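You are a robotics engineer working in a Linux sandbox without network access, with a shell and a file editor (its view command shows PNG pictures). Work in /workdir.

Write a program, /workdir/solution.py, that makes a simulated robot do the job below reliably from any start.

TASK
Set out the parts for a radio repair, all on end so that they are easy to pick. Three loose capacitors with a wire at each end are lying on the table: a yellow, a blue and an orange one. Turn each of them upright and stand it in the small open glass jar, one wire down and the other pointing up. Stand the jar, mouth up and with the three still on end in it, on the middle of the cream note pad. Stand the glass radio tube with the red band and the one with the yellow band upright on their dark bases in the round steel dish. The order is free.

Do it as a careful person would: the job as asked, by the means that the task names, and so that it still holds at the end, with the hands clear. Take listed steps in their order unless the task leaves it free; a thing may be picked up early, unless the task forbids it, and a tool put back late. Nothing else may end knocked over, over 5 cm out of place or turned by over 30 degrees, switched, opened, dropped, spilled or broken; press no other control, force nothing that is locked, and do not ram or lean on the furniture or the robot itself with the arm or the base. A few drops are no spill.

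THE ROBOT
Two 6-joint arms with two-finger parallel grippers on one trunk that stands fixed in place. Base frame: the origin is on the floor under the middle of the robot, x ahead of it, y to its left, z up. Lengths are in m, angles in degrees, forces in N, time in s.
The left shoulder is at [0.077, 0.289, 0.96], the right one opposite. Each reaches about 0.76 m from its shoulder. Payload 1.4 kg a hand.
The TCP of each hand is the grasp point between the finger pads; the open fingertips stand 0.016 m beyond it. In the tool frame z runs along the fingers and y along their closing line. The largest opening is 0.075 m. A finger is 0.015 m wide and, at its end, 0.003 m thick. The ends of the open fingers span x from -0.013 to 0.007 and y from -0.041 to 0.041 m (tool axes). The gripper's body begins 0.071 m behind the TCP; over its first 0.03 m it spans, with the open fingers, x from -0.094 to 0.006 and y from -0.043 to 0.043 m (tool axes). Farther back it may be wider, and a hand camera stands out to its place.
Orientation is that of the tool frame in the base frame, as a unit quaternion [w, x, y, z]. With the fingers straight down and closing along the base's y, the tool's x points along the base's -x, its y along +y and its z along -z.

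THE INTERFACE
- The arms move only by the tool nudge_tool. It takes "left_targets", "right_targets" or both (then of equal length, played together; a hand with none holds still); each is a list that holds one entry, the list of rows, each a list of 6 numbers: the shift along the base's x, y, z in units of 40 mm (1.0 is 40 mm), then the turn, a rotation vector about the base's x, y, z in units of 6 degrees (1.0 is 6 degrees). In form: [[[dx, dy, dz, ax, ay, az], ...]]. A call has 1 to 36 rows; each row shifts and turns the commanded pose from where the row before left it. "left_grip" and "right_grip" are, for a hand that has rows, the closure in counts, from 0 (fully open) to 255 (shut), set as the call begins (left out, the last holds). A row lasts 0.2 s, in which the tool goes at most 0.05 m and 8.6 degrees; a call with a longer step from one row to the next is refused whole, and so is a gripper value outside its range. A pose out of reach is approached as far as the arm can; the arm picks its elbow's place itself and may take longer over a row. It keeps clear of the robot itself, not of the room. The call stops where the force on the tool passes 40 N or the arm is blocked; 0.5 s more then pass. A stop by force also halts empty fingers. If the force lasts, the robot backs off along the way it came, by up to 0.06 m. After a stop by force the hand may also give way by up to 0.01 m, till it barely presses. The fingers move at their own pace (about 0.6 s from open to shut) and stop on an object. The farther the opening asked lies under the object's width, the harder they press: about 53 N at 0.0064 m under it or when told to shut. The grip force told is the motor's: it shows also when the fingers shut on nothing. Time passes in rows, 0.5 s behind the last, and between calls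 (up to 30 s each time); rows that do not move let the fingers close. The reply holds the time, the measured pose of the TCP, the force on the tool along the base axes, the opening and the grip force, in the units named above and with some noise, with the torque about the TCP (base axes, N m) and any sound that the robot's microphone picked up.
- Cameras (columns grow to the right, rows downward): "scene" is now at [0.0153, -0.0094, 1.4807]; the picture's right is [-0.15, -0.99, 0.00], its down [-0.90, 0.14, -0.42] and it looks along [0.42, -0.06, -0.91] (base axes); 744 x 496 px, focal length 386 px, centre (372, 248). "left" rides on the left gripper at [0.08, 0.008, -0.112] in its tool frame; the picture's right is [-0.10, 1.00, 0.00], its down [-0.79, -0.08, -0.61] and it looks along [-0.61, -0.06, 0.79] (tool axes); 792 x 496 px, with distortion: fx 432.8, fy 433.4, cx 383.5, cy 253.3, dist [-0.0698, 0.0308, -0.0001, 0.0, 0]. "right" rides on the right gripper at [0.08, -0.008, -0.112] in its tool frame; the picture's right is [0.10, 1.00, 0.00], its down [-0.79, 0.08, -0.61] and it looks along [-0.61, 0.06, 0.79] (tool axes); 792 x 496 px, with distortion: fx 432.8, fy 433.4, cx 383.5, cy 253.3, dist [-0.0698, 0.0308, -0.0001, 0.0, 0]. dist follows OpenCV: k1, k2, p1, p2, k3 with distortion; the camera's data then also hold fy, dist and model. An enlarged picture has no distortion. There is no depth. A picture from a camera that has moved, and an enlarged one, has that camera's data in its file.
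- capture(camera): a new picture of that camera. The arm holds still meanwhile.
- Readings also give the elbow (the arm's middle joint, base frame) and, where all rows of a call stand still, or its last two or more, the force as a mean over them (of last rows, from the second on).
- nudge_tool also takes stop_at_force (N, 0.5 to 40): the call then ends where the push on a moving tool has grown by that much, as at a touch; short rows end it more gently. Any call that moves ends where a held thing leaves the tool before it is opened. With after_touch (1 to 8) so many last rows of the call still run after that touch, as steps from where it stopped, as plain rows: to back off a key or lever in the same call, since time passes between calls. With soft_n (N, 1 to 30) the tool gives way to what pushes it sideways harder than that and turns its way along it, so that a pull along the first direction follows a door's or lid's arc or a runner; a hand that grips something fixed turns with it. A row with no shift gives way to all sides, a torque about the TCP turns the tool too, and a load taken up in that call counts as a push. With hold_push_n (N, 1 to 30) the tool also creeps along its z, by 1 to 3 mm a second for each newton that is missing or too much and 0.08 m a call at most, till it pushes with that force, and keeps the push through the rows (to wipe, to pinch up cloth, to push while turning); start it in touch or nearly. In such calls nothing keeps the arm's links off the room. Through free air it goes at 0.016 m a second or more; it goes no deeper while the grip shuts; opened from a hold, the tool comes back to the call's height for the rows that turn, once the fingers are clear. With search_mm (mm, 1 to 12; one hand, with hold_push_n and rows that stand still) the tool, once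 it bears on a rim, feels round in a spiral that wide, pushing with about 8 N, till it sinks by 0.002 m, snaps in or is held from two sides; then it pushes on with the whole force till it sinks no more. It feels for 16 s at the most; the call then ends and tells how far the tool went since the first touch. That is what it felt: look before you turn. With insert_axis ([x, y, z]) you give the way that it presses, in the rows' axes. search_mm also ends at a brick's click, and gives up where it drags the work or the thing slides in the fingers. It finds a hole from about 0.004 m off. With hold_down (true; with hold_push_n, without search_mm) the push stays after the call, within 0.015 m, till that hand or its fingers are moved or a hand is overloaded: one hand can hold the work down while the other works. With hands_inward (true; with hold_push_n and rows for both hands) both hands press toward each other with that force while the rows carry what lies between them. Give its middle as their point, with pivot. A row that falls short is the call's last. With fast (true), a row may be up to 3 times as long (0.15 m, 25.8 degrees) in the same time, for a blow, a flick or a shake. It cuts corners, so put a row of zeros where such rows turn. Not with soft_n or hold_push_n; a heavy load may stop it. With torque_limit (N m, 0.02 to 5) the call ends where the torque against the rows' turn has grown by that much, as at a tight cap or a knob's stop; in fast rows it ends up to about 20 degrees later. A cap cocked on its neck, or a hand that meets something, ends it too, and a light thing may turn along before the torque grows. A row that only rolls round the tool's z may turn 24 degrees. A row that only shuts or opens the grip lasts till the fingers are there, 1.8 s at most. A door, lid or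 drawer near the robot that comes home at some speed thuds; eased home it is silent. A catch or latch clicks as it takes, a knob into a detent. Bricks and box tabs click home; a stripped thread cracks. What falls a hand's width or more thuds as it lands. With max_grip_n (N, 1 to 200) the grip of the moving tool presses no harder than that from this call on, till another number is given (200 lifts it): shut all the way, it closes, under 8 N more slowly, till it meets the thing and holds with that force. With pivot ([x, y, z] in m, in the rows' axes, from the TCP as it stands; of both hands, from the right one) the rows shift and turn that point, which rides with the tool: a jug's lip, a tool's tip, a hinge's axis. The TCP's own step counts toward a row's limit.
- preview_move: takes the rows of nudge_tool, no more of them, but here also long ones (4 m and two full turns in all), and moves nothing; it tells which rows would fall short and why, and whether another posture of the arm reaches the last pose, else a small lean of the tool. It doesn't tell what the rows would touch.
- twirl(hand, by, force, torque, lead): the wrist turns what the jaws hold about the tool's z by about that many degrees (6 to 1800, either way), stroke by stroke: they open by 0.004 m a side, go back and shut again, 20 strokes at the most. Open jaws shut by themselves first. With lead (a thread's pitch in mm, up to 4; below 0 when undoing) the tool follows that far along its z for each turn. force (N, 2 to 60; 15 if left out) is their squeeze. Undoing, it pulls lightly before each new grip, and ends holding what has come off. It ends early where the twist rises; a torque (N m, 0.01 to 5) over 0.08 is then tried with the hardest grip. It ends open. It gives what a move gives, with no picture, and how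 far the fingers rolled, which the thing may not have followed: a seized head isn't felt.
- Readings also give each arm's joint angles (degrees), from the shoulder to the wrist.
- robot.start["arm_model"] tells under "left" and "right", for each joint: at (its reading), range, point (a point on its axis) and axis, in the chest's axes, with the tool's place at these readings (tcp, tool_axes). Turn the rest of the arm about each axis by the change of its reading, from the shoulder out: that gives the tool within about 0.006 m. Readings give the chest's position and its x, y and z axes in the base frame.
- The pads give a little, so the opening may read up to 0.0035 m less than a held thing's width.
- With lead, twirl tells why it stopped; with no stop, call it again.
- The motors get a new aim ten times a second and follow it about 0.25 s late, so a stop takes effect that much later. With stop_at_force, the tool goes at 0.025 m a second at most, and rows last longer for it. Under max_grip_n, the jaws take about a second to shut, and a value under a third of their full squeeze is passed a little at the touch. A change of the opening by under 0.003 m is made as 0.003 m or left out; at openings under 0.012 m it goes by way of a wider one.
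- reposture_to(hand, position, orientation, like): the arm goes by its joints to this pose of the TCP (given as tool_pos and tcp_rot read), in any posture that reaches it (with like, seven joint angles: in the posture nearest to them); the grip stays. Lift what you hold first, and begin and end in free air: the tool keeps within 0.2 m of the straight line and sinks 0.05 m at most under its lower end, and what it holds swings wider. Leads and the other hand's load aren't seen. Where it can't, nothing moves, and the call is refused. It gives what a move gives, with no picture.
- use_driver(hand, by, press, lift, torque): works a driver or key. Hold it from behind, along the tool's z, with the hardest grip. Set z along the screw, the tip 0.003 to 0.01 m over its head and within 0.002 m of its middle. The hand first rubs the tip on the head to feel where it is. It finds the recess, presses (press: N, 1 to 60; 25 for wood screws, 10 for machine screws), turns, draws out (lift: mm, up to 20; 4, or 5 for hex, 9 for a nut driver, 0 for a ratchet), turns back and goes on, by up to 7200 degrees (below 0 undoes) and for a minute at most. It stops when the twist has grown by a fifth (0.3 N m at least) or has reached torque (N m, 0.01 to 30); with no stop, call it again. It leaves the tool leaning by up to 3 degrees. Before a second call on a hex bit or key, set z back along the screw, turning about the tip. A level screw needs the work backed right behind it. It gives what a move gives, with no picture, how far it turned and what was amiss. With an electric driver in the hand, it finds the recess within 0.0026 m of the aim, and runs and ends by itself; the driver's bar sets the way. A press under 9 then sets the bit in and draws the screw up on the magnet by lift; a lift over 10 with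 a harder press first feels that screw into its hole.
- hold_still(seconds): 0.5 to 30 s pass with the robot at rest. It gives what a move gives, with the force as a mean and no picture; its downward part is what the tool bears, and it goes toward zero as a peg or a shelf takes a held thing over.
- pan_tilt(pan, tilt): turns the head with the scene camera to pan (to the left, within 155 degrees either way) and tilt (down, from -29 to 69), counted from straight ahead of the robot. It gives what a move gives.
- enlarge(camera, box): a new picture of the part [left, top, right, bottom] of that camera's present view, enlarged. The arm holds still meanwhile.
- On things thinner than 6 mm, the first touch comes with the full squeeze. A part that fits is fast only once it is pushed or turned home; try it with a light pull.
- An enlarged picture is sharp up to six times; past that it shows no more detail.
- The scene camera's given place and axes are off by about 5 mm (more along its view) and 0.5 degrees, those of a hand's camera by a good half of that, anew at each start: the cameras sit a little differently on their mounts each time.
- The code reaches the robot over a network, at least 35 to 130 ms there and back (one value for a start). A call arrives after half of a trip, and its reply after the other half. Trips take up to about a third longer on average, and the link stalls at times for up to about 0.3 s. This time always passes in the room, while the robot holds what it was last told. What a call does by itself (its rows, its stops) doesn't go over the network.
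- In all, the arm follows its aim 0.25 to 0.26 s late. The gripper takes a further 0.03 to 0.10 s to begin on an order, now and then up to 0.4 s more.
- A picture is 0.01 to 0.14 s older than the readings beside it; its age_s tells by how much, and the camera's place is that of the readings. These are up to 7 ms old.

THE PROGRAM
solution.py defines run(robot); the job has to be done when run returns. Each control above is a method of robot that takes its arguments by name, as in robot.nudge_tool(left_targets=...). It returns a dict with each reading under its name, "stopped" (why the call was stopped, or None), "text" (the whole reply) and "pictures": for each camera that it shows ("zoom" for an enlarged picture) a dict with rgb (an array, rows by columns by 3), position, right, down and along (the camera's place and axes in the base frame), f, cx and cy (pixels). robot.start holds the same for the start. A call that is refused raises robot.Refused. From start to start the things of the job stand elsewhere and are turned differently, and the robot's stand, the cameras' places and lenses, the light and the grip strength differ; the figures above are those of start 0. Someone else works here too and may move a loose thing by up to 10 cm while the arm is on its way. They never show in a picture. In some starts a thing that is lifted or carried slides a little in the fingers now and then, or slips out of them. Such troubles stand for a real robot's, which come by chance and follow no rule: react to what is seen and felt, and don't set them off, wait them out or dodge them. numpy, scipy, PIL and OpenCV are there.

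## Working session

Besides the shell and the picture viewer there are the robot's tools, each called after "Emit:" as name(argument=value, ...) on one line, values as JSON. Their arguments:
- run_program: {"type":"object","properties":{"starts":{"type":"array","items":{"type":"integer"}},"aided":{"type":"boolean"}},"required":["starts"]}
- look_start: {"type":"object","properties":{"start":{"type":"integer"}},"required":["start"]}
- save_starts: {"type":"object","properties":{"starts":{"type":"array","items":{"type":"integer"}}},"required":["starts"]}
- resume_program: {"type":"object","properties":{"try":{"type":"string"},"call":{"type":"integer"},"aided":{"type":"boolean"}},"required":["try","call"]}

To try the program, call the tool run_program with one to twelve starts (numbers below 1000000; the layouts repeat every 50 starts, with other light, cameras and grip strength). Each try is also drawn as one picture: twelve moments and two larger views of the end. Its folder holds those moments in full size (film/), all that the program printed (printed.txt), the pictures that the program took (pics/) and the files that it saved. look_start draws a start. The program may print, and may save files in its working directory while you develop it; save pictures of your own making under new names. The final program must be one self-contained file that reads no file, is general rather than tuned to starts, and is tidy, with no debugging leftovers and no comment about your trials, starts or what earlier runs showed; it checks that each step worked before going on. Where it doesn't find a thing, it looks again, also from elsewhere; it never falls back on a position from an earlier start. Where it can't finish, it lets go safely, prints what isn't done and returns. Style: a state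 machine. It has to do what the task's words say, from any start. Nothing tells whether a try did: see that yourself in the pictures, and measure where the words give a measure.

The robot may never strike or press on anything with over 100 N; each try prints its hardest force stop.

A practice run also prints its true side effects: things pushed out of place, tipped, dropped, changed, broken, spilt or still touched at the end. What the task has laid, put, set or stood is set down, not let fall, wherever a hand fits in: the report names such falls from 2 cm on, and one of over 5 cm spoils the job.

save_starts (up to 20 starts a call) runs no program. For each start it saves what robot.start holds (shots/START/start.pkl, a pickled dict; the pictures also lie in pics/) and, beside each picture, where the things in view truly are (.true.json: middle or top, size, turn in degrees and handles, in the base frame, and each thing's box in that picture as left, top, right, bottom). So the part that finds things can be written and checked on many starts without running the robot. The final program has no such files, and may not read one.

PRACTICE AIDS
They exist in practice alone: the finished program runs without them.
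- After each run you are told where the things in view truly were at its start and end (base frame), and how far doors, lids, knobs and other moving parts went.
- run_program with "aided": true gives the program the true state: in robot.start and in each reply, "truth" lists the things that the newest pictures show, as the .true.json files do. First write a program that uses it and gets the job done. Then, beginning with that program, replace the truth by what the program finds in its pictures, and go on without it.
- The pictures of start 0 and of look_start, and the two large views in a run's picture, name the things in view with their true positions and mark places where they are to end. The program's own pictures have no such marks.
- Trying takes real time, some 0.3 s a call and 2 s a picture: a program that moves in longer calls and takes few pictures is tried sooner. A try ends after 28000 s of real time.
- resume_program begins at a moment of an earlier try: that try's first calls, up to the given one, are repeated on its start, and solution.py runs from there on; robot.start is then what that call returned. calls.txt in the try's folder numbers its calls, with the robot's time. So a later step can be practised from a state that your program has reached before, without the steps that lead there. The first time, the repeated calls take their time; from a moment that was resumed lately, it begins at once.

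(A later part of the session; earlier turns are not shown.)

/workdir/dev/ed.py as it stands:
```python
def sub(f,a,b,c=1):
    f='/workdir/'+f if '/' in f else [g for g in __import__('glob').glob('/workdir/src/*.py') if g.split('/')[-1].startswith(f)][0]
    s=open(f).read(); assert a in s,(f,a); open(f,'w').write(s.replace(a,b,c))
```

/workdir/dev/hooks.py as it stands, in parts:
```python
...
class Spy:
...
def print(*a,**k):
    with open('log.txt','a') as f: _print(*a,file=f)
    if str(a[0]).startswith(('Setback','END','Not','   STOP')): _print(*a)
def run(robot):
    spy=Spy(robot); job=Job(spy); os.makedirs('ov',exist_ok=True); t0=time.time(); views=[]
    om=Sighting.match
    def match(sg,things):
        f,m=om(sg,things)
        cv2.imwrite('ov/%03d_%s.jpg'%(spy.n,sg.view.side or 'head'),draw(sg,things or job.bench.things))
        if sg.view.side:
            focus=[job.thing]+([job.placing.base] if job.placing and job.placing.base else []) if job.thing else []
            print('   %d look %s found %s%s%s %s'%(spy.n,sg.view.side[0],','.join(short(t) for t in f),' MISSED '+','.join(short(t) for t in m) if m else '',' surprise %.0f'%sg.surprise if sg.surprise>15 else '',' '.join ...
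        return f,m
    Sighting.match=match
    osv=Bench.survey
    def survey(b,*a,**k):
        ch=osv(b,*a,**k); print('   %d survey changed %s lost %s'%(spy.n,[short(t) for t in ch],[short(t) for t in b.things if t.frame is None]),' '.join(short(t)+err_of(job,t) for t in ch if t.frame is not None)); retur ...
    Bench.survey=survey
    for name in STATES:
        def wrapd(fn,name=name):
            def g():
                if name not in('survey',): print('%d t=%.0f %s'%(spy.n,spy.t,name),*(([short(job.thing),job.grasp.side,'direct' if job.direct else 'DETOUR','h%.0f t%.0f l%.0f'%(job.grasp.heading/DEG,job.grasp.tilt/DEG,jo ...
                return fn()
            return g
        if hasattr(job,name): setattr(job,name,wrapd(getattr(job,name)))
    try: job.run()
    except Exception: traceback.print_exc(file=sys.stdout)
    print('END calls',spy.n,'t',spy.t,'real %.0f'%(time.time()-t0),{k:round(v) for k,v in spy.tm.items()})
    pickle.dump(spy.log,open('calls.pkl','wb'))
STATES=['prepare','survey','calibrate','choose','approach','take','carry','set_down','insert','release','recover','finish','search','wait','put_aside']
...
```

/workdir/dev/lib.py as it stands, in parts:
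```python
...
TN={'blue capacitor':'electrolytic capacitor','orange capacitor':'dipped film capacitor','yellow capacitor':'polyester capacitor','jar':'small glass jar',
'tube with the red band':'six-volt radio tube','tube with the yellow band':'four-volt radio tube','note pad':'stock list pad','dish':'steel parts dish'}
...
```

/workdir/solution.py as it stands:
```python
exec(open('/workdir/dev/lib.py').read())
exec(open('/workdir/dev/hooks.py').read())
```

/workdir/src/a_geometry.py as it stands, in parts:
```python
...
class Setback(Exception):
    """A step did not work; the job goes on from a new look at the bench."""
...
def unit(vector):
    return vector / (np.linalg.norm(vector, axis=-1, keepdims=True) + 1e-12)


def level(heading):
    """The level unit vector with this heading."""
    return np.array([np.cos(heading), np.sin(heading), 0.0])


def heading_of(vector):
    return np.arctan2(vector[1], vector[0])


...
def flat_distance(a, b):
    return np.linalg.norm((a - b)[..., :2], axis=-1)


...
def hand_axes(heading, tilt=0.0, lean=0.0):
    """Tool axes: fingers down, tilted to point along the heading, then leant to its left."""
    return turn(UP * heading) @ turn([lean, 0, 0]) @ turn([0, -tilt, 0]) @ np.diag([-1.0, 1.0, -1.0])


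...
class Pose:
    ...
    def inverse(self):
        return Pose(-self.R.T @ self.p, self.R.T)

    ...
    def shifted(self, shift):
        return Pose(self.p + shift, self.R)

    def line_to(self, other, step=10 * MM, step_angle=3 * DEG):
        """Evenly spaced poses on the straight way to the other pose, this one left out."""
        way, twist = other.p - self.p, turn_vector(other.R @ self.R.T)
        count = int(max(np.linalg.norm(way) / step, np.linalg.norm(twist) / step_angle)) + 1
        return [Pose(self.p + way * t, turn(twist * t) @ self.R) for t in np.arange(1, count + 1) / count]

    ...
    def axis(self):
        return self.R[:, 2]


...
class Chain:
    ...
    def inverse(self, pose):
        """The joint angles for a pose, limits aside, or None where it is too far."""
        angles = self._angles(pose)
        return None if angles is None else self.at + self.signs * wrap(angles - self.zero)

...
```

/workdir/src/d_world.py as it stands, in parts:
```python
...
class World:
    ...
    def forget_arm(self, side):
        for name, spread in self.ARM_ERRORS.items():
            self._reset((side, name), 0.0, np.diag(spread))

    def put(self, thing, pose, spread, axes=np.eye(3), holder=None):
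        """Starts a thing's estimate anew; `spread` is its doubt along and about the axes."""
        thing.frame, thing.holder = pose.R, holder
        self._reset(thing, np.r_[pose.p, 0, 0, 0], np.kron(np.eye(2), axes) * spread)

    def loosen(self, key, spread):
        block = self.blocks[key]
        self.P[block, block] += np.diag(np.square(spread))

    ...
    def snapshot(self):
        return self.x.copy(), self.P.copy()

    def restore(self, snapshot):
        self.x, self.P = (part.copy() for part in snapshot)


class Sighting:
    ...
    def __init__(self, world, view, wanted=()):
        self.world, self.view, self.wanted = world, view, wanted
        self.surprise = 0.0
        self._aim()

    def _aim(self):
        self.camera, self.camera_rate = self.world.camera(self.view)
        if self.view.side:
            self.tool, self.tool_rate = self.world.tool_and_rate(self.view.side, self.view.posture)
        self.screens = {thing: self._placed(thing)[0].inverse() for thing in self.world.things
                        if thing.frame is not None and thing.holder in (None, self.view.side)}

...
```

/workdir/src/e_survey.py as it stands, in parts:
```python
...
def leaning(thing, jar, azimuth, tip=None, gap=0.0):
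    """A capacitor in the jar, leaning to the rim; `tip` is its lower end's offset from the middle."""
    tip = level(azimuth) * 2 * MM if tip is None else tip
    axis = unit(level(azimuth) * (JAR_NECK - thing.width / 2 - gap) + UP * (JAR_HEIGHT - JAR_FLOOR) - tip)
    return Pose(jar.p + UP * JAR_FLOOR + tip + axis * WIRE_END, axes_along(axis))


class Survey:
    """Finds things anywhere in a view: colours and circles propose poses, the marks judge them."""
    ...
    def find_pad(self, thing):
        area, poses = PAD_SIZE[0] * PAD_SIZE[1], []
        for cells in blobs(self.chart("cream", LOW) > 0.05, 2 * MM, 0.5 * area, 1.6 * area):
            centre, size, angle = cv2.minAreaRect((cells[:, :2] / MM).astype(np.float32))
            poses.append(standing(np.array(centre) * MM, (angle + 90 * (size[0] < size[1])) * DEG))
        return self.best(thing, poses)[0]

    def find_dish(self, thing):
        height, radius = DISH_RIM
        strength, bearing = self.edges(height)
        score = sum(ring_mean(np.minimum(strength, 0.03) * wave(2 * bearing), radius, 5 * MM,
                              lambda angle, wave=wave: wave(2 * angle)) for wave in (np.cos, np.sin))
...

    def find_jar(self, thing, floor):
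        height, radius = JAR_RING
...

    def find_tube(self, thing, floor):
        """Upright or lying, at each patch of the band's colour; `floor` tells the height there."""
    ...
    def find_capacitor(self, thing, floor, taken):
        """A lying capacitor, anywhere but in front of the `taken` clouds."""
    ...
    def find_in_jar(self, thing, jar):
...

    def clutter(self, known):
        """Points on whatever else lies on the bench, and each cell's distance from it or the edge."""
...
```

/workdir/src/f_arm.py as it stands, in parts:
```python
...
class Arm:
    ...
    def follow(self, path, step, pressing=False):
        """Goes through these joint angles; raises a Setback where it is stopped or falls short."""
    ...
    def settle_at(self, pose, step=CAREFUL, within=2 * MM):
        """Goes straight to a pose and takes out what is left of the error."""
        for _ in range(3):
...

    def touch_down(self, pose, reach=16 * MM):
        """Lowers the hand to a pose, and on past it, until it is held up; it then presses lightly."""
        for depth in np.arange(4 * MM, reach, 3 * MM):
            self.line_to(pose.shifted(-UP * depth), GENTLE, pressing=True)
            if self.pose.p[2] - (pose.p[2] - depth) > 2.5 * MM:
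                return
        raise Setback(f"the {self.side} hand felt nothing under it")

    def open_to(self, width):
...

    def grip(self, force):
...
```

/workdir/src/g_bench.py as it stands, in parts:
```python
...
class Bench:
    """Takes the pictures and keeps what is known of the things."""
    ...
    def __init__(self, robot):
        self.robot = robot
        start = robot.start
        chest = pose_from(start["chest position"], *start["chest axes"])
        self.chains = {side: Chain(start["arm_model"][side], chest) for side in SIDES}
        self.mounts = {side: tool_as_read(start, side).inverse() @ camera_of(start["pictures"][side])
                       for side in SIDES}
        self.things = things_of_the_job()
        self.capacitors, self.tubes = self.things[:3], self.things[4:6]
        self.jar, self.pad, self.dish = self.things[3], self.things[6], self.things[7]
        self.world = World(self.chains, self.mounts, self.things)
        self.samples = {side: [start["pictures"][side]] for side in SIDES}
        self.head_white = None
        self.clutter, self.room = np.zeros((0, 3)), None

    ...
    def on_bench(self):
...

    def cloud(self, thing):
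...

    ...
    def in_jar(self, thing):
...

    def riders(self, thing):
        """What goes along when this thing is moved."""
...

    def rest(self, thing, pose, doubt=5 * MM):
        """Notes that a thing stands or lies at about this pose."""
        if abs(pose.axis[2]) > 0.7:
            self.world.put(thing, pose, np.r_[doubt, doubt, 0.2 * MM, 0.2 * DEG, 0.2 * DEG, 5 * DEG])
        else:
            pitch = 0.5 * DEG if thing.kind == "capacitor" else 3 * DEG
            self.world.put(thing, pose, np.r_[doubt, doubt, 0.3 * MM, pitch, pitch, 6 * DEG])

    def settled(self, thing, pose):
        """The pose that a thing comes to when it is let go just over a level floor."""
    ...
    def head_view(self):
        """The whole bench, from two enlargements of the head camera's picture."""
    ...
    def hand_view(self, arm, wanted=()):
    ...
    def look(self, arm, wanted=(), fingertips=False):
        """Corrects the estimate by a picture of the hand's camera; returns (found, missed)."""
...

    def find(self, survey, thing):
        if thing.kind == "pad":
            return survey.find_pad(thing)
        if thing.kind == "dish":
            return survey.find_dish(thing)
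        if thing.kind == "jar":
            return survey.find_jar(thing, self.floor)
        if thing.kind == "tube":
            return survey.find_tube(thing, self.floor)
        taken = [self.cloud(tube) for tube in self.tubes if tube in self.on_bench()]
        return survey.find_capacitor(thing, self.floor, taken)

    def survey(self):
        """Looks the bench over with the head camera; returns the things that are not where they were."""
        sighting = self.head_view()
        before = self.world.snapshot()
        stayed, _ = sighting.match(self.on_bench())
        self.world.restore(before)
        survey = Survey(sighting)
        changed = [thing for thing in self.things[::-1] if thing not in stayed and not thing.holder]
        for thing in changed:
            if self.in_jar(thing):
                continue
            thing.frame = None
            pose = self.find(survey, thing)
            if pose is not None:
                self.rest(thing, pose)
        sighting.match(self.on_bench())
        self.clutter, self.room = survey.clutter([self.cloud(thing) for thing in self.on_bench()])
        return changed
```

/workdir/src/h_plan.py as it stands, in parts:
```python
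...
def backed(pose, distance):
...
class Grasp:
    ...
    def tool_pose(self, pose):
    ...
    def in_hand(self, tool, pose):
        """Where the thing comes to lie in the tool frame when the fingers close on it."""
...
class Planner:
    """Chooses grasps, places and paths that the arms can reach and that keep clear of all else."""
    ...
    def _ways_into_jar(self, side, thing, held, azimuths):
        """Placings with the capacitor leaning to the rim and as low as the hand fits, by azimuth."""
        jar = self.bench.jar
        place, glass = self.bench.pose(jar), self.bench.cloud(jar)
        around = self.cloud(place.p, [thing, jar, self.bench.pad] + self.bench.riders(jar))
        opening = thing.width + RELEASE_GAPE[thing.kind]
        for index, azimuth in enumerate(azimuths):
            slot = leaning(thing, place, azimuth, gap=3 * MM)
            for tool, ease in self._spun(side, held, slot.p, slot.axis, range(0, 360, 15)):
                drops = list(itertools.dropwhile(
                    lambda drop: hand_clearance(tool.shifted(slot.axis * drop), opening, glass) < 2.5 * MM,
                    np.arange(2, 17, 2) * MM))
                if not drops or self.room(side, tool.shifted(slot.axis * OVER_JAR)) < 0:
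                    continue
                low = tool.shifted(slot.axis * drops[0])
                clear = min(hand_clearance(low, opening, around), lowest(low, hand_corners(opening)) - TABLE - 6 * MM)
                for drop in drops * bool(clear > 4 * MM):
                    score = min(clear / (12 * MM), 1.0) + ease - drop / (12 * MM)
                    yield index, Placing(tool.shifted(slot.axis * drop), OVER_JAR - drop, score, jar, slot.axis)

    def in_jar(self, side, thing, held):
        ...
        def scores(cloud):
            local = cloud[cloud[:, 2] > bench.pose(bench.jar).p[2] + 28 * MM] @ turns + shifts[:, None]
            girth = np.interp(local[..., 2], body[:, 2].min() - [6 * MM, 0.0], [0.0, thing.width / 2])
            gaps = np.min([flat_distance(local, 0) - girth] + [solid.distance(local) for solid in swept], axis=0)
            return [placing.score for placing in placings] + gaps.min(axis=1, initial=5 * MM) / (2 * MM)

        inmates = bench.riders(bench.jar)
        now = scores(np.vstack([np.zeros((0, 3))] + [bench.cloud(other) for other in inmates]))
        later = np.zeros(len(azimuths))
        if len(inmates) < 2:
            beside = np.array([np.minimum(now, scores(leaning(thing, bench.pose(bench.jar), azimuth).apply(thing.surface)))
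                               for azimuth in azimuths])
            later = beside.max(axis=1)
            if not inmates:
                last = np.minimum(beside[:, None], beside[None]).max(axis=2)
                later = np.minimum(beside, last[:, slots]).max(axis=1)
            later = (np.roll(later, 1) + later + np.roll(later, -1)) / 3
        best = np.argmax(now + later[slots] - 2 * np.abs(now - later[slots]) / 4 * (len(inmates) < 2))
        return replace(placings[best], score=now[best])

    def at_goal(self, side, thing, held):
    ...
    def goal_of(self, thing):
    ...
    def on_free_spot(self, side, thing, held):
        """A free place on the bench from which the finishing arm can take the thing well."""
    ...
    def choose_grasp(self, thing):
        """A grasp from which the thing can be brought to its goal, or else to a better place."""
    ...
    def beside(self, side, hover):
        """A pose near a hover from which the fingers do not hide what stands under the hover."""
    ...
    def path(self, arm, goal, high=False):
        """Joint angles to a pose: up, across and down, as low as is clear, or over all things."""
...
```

```bash
cd /workdir && python3 - <<'EOF'
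exec(open('/workdir/dev/ed.py').read())
sub('h','np.arange(2, 17, 2) * MM','np.arange(2, 15, 2) * MM')
sub('h','ease - drop / (12 * MM)','ease - drop / (9 * MM)')
sub('h','later = np.zeros(len(azimuths))','later = np.full(len(azimuths), now.max())')
sub('h','np.argmax(now + later[slots] - 2 * np.abs(now - later[slots]) / 4 * (len(inmates) < 2))','np.argmax(np.minimum(now, later[slots]) + 0.5 * (now + later[slots]))')
sub('f','''    def touch_down(self''','''    def feel_to(self, pose, step=CAREFUL / 2):
        """A short move on which something may be in the way; returns whether the hand got there."""
        way = unit(pose.p - self.pose.p)
        self.line_to(pose, step, pressing=True)
        if (pose.p - self.pose.p) @ way > 4 * MM:
            self.line_to(pose.shifted(way * MM), step, pressing=True)
        return (pose.p - self.pose.p) @ way < 5 * MM

    def touch_down(self''')
s=open('/workdir/src/g_bench.py').read()
a=s.index('    def find(self, survey')
s=s[:a]+'''    def find(self, survey, thing):
        if thing.kind == "pad":
            return survey.find_pad(thing)
        if thing.kind == "dish":
            return survey.find_dish(thing)
        if thing.kind == "jar":
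            return survey.find_jar(thing, self.floor)
        if thing.kind == "tube":
            return survey.find_tube(thing, self.floor)
        if self.jar in self.on_bench():
            pose = survey.find_in_jar(thing, self.pose(self.jar))
            if pose is not None:
                return pose
        taken = [self.cloud(other) for other in self.tubes + [self.jar] if other in self.on_bench()]
        return survey.find_capacitor(thing, self.floor, taken)

    def lost(self):
        return [thing for thing in self.things if thing.frame is None]

    def search(self, sighting, things):
        """Forgets where these things were, and looks for them all over a view."""
        for thing in things:
            thing.frame = None
        for thing in reversed(self.things):
            if thing in things:
                sighting.refresh()
                pose = self.find(Survey(sighting), thing)
                if pose is not None:
                    self.rest(thing, pose)
        sighting.match(self.on_bench())

    def survey(self, arms_away=True):
        """Looks the bench over with the head camera; returns the things that are not where they were."""
        sighting = self.head_view()
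        before = self.world.snapshot()
        _, missed = sighting.match(self.on_bench())
        self.world.restore(before)
        changed = self.lost() + missed + self.riders(self.jar) * (self.jar in missed)
        self.search(sighting, changed)
        if arms_away:
            self.clutter, self.room = Survey(sighting).clutter([self.cloud(thing) for thing in self.on_bench()])
        return changed
'''
s=s.replace('''        if abs(pose.axis[2]) > 0.7:
            self.world.put(thing, pose, np.r_[doubt, doubt, 0.2 * MM, 0.2 * DEG, 0.2 * DEG, 5 * DEG])
        else:
            pitch = 0.5 * DEG if thing.kind == "capacitor" else 3 * DEG
            self.world.put(thing, pose, np.r_[doubt, doubt, 0.3 * MM, pitch, pitch, 6 * DEG])
''','''        upright = abs(pose.axis[2]) > 0.7
        if upright and thing.kind == "capacitor":
            height, tilt = 1.5 * MM, 6 * DEG
        elif upright or thing.kind == "capacitor":
            height, tilt = 0.25 * MM, 0.3 * DEG
        else:
            height, tilt = 0.5 * MM, 3 * DEG
        self.world.put(thing, pose, np.r_[doubt, doubt, height, tilt, tilt, 6 * DEG])
''')
open('/workdir/src/g_bench.py','w').write(s)
s=open('/workdir/src/d_world.py').read().replace('self._aim()','self.refresh()').replace('    def _aim(self):\n','    def refresh(self):\n        """Takes up the present estimate."""\n'); open('/workdir/src/d_world.py','w').write(s)
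EOF
cat > src/i_job.py <<'EOF'


# ---------------------------------------------------------------- the job

class Job:
    """The state machine. Each state is a method that returns the next state, or None at the end.

    prepare -> survey -> calibrate -> survey -> choose -> approach -> take -> carry
    -> set_down or insert -> release -> survey -> ... -> finish

    A survey that misses a thing leads to search, and a Setback in any state leads to recover.
    """

    PARKED = np.array([0.24, 0.5, 1.0])
    ASIDE = np.array([0.42, 0.55, 0.92])
    HEAD = {"pan": 0, "tilt": 57}
    TRIAL_VIEWS = [(0, 10, 0), (60, 25, 0), (115, -40, 0), (0, 0, 15), (-60, 25, 0), (-115, -40, 0)]
    GRIP_FORCE = {"capacitor": 20, "tube": 20, "jar": 25}
    MOST_TRIES, MOST_SEARCHES, MOST_SETBACKS = 6, 4, 30

    def __init__(self, robot):
        self.robot = robot
        self.bench = Bench(robot)
        self.world = self.bench.world
        self.planner = Planner(self.bench)
        self.arms = {side: Arm(robot, side, self.bench.chains[side], self.world) for side in SIDES}
        self.tries = {thing: 0 for thing in self.bench.things}
        self.calibrations = self.searches = self.setbacks = self.failed_placings = 0
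        self.calibrated = self.direct = False
        self.arm = self.thing = self.grasp = self.placing = self.target = None

    def run(self):
        state = self.prepare
        while state:
            try:
                state = state()
            except Setback as setback:
                print(f"Setback: {setback}.")
                self.setbacks += 1
                state = self.recover if self.setbacks < self.MOST_SETBACKS else self.finish

    # -- what the states share

    def travel(self, arm, goal, step=FAST, high=False):
        arm.follow(self.planner.path(arm, goal, high), step)

    def park(self, arm):
        sign = SIDES[arm.side]
        pose = Pose(self.PARKED * [1, sign, 1], hand_axes(40 * DEG * sign))
        if np.linalg.norm(arm.pose.p - pose.p) > 0.05:
            self.travel(arm, pose, high=True)

    def expect(self, *things, glimpses=()):
        """Takes a picture with the working hand, which must show the things where they should be.

        The `glimpses` may be out of sight, but they must not be seen to be gone.
        """
        found, missed = self.bench.look(self.arm, things + glimpses)
        for thing in things + glimpses:
            if thing in missed or thing in things and thing not in found:
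                raise Setback(f"the {thing.name} is not seen where it should be")

    def is_gripping(self):
        return -5 * MM < self.arm.width - self.thing.width < 3 * MM

    def is_done(self, thing):
        bench, goal = self.bench, self.planner.goal_of(thing)
        if thing not in bench.on_bench() or goal.frame is None:
            return False
        if thing.kind == "capacitor":
            return bench.in_jar(thing)
        reach = 12 * MM if thing.kind == "jar" else 46 * MM
        return bench.pose(thing).axis[2] > 0.95 and flat_distance(bench.pose(thing).p, bench.pose(goal).p) < reach

    def undone(self):
        bench = self.bench
        order = bench.tubes + [bench.jar] + sorted(bench.capacitors, key=lambda thing: -thing.width)
        return [thing for thing in order if not self.is_done(thing)]

    def plan_placing(self):
        """Chooses where the held thing goes; the target is kept relative to what it is put on."""
        bench, planner, side, thing = self.bench, self.planner, self.arm.side, self.thing
        self.placing = planner.at_goal(side, thing, bench.pose(thing)) if self.direct else None
        self.placing = self.placing or planner.on_free_spot(side, thing, bench.pose(thing))
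        if self.placing is None:
            raise Setback(f"there is no way to set the {thing.name} down")
        self.target = (self.placing.tool @ bench.pose(thing)).shifted(-self.anchor())

    def anchor(self):
        return self.bench.pose(self.placing.base).p if self.placing.base else np.zeros(3)

    def aim(self, above=0.0):
        """The tool pose that holds the thing so far above its target, by the newest estimates."""
        return self.target.shifted(self.anchor() + self.placing.way * above) @ self.bench.pose(self.thing).inverse()

    # -- looking

    def prepare(self):
        self.robot.pan_tilt(**self.HEAD)
        return self.survey

    def survey(self):
        self.thing = None
        for arm in self.arms.values():
            self.park(arm)
        changed = self.bench.survey()
        if not self.calibrated:
            self.calibrated = self.calibrations > (1 if changed else 0)
            if not self.calibrated:
                return self.calibrate
        if self.bench.lost() and self.searches < self.MOST_SEARCHES:
            return self.search
        return self.choose

    def calibrate(self):
        """Each hand looks at the things from several sides, which shows the errors of its arm."""
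        bench, planner = self.bench, self.planner
        self.calibrations += 1
        middle = np.mean([bench.pose(thing).p for thing in bench.on_bench()] + [(0.45, 0.0, TABLE)], axis=0)
        for side, arm in self.arms.items():
            self.arm = arm
            self.world.forget_arm(side)
            bearing = planner.bearing(side, middle + [0, 0.1 * SIDES[side], 0])
            places = [np.r_[arm.chain.points[0][:2], TABLE] + level(bearing) * reach
                      for reach in (0.42, 0.38, 0.34, 0.3)]
            for count, (off, tilt, lean) in enumerate(self.TRIAL_VIEWS):
                pose = planner.vantage(side, [(place, bearing + off * DEG, tilt * DEG, lean * DEG)
                                              for place in places])
                if pose is not None:
                    self.travel(arm, pose, high=True)
                    bench.look(arm, fingertips=count < 3)
            self.park(arm)
        return self.survey

    def search(self):
        """Looks for what the head camera does not find, with the hand cameras and from several places."""
        bench, planner = self.bench, self.planner
        self.searches += 1
        places = [bench.pose(thing).p for thing in (bench.jar, bench.dish) if thing.frame is not None]
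        places += [np.array([x, y, TABLE]) for y in (0.4, 0.15, -0.15, -0.4) for x in (0.38, 0.52)]
        for place in places:
            self.arm = arm = self.arms["left" if place[1] > 0 else "right"]
            heading = planner.bearing(arm.side, place) + (0, 60, -60, 30)[self.searches % 4] * DEG
            pose = planner.vantage(arm.side, [(place - level(heading) * back, heading, tilt * DEG, 0.0)
                                              for back in (0.0, 0.05) for tilt in (0, 15, 30)])
            if pose is None:
                continue
            for other in self.arms.values():
                if other is not arm:
                    self.park(other)
            arm.open_to(OPEN)
            self.travel(arm, pose, high=True)
            sighting = bench.hand_view(arm)
            sighting.match(bench.on_bench())
            bench.search(sighting, bench.lost())
            if not bench.lost():
                self.park(arm)
                return self.choose
        return self.survey

    def choose(self):
        """Takes up the first thing that is not done; one that has failed often waits for the others."""
        bench = self.bench
        for thing in sorted(self.undone(), key=lambda thing: self.tries[thing] // 3):
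            if self.tries[thing] >= self.MOST_TRIES or {thing, self.planner.goal_of(thing)} & set(bench.lost()):
                continue
            self.grasp, self.direct = self.planner.choose_grasp(thing)
            if self.grasp:
                self.tries[thing] += 1
                self.thing, self.arm = thing, self.arms[self.grasp.side]
                return self.approach
        return self.finish

    # -- moving a thing

    def approach(self):
        arm, grasp, thing = self.arm, self.grasp, self.thing
        arm.open_to(grasp.opening)
        tool = grasp.tool_pose(self.bench.pose(thing))
        heading, bearing = heading_of(-tool.R[:, 0]), self.planner.bearing(arm.side, tool.p)
        vantage = self.planner.vantage(arm.side, [(tool.p, heading, grasp.tilt, grasp.lean)] + [
            (tool.p, way, tilt * DEG, 0.0) for way in (heading, bearing) for tilt in (15, 30, 45)])
        if vantage is not None:
            self.travel(arm, vantage, high=True)
            self.expect(thing)
        self.travel(arm, backed(grasp.tool_pose(self.bench.pose(thing)), BACK), 1.5 * CAREFUL)
        self.expect(thing)
        return self.take

    def take(self):
        arm, grasp, thing = self.arm, self.grasp, self.thing

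        def aim():
            return grasp.tool_pose(self.bench.pose(thing))

        arm.settle_at(backed(aim(), BACK), within=4 * MM)
        if grasp.lying:
            arm.line_to(aim().shifted(UP * 10 * MM), CAREFUL)
            self.expect(thing)
            arm.settle_at(aim().shifted(UP * 6 * MM), GENTLE)
            arm.touch_down(aim())
        else:
            arm.line_to(aim(), CAREFUL)
            self.expect(thing)
            arm.settle_at(aim(), GENTLE, within=2.5 * MM)
        held = grasp.in_hand(arm.pose, self.bench.pose(thing))
        arm.grip(self.GRIP_FORCE[thing.kind])
        if not self.is_gripping():
            raise Setback(f"the fingers did not close on the {thing.name}")
        for rider in self.bench.riders(thing):
            rider.frame = None
        self.world.put(thing, held, np.r_[MM, 0.5 * MM, MM, DEG, DEG, DEG], holder=arm.side)
        self.failed_placings = 0
        arm.line_to(arm.pose.shifted(UP * 25 * MM), CAREFUL)
        self.expect(thing)
        return self.carry

    def carry(self):
        self.plan_placing()
        hover, base = self.aim(self.placing.rise), self.placing.base
        if base is self.bench.jar:
            hover = self.planner.beside(self.arm.side, hover)
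        self.travel(self.arm, hover, 1.5 * CAREFUL)
        self.expect(self.thing, *filter(None, [base]), glimpses=tuple(self.bench.riders(base)))
        return self.insert if base is self.bench.jar else self.set_down

    def set_down(self):
        arm, thing = self.arm, self.thing
        arm.settle_at(self.aim(self.placing.rise), within=4 * MM)
        arm.line_to(self.aim(10 * MM), CAREFUL)
        self.expect(thing)
        arm.settle_at(self.aim(6 * MM), GENTLE, within=5 * MM)
        arm.touch_down(self.aim())
        if arm.pose.p[2] - self.aim().p[2] > 6 * MM:
            raise Setback(f"the {thing.name} came down on something")
        return self.release

    def insert(self):
        """Lowers a capacitor into the jar along its own axis, in short steps."""
        arm, thing, bench = self.arm, self.thing, self.bench
        self.plan_placing()
        if self.placing.base is not bench.jar:
            return self.carry
        self.travel(arm, self.aim(self.placing.rise), CAREFUL)
        self.expect(thing, glimpses=(bench.pad,))
        arm.settle_at(self.aim(self.placing.rise - 4 * MM), GENTLE)
        for above in MM * np.array([48, 37, 26, 16, 7, 0]):
            if not arm.feel_to(self.aim(above)):
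                raise Setback(f"the {thing.name} met something on its way into the jar")
            if 10 * MM < above < 30 * MM:
                self.expect(thing, glimpses=(bench.pad,))
        return self.release

    def release(self):
        arm, thing, bench = self.arm, self.thing, self.bench
        pose = arm.pose @ bench.pose(thing)
        arm.open_to(min(OPEN, thing.width + RELEASE_GAPE[thing.kind]))
        if self.placing.base is not bench.jar:
            bench.rest(thing, bench.settled(thing, pose), 2 * MM)
            arm.line_to(backed(arm.pose, BACK), CAREFUL)
            bench.look(arm)
            return self.survey
        bench.rest(thing, leaning(thing, bench.pose(bench.jar), heading_of(pose.axis)))
        arm.line_to(arm.pose.shifted(self.placing.way * 58 * MM), CAREFUL / 2)
        self.travel(arm, self.planner.beside(arm.side, arm.pose.shifted(-UP * 25 * MM)))
        self.look_into_jar()
        return self.survey

    def look_into_jar(self):
        bench = self.bench
        for thing in bench.riders(bench.jar):
            bench.rest(thing, bench.pose(thing), 4 * MM)
        self.world.loosen(bench.jar, np.r_[1.5 * MM, 1.5 * MM, 0, 0, 0, 0])
        sighting = bench.hand_view(self.arm)
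        _, missed = sighting.match(bench.on_bench())
        bench.search(sighting, [thing for thing in missed if thing.kind == "capacitor"])

    # -- when something goes wrong

    def recover(self):
        """Frees the working hand; with a thing in it, it looks anew for where that is to go."""
        arm, thing = self.arm, self.thing
        if thing is None:
            return self.survey
        if thing.holder and not self.is_gripping():
            thing.holder = thing.frame = None
        if not thing.holder:
            if arm.width < self.grasp.opening - 5 * MM:
                arm.open_to(min(self.grasp.opening, max(arm.width, thing.width) + RELEASE_GAPE[thing.kind]))
            self.thing = None
            arm.line_to(backed(arm.pose, 15 * MM).shifted(UP * 25 * MM), CAREFUL)
            return self.survey
        self.failed_placings += 1
        if self.failed_placings > 5:
            return self.finish
        self.direct &= self.failed_placings < 3
        sign = SIDES[arm.side]
        self.travel(arm, Pose(self.ASIDE * [1, sign, 1], hand_axes(30 * DEG * sign, self.grasp.tilt)), 1.5 * CAREFUL)
        self.bench.survey(arms_away=False)
        self.direct &= self.planner.goal_of(thing).frame is not None
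        return self.carry

    def finish(self):
        for thing in self.undone():
            print(f"Not done: the {thing.name} is not in its place.")


def run(robot):
    Job(robot).run()
EOF
python3 - <<'EOF'
exec(open('/workdir/dev/ed.py').read())
sub('dev/hooks.py',"    for name in STATES:","""    ofl=Arm.feel_to
    def feel(a,pose,*k):
        r=ofl(a,pose,*k); print('     feel',spy.n,(a.pose.p-pose.p)*1e3); return r
    Arm.feel_to=feel
    otd=Arm.touch_down
    def touch(a,pose,*k):
        otd(a,pose,*k); print('     touch',spy.n,(a.pose.p-pose.p)*1e3)
    Arm.touch_down=touch
    opp=job.plan_placing
    def pp():
        opp(); P=job.placing; print('     plan',P.base and P.base.name,'h%.0f az%.0f rise%.0f s%.1f'%(heading_of(P.tool.axis)/DEG,heading_of(P.way)/DEG,P.rise*1e3,P.score))
    job.plan_placing=pp
    job.MOST_SETBACKS=6
    for name in STATES:""")
sub('dev/hooks.py',"except Exception: traceback.print_exc(file=sys.stdout)","except Exception: traceback.print_exc(file=sys.stdout)\n    report(spy)")
sub('dev/hooks.py',"def run(robot):","""def report(spy):
    T=spy.T; c=lambda n: np.array(T[TN[n]]['centre'])*1e3
    try:
        o='END jar-pad %s'%(c('jar')-c('note pad'))+' caps '+' '.join('%s/%s'%(c(k+' capacitor')-c('jar')+[0,0,26],T[TN[k+' capacitor']]['tilt']) for k in('orange','blue','yellow'))
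        o+=' tubes '+' '.join('%s/%s'%(c('tube with the %s band'%k)-c('dish'),T[TN['tube with the %s band'%k]]['tilt']) for k in('red','yellow')); print(o.replace('.',''))
    except KeyError: pass
def run(robot):""")
EOF
python3 -c "exec(open('solution.py').read())"
```

```text
(no output)
```

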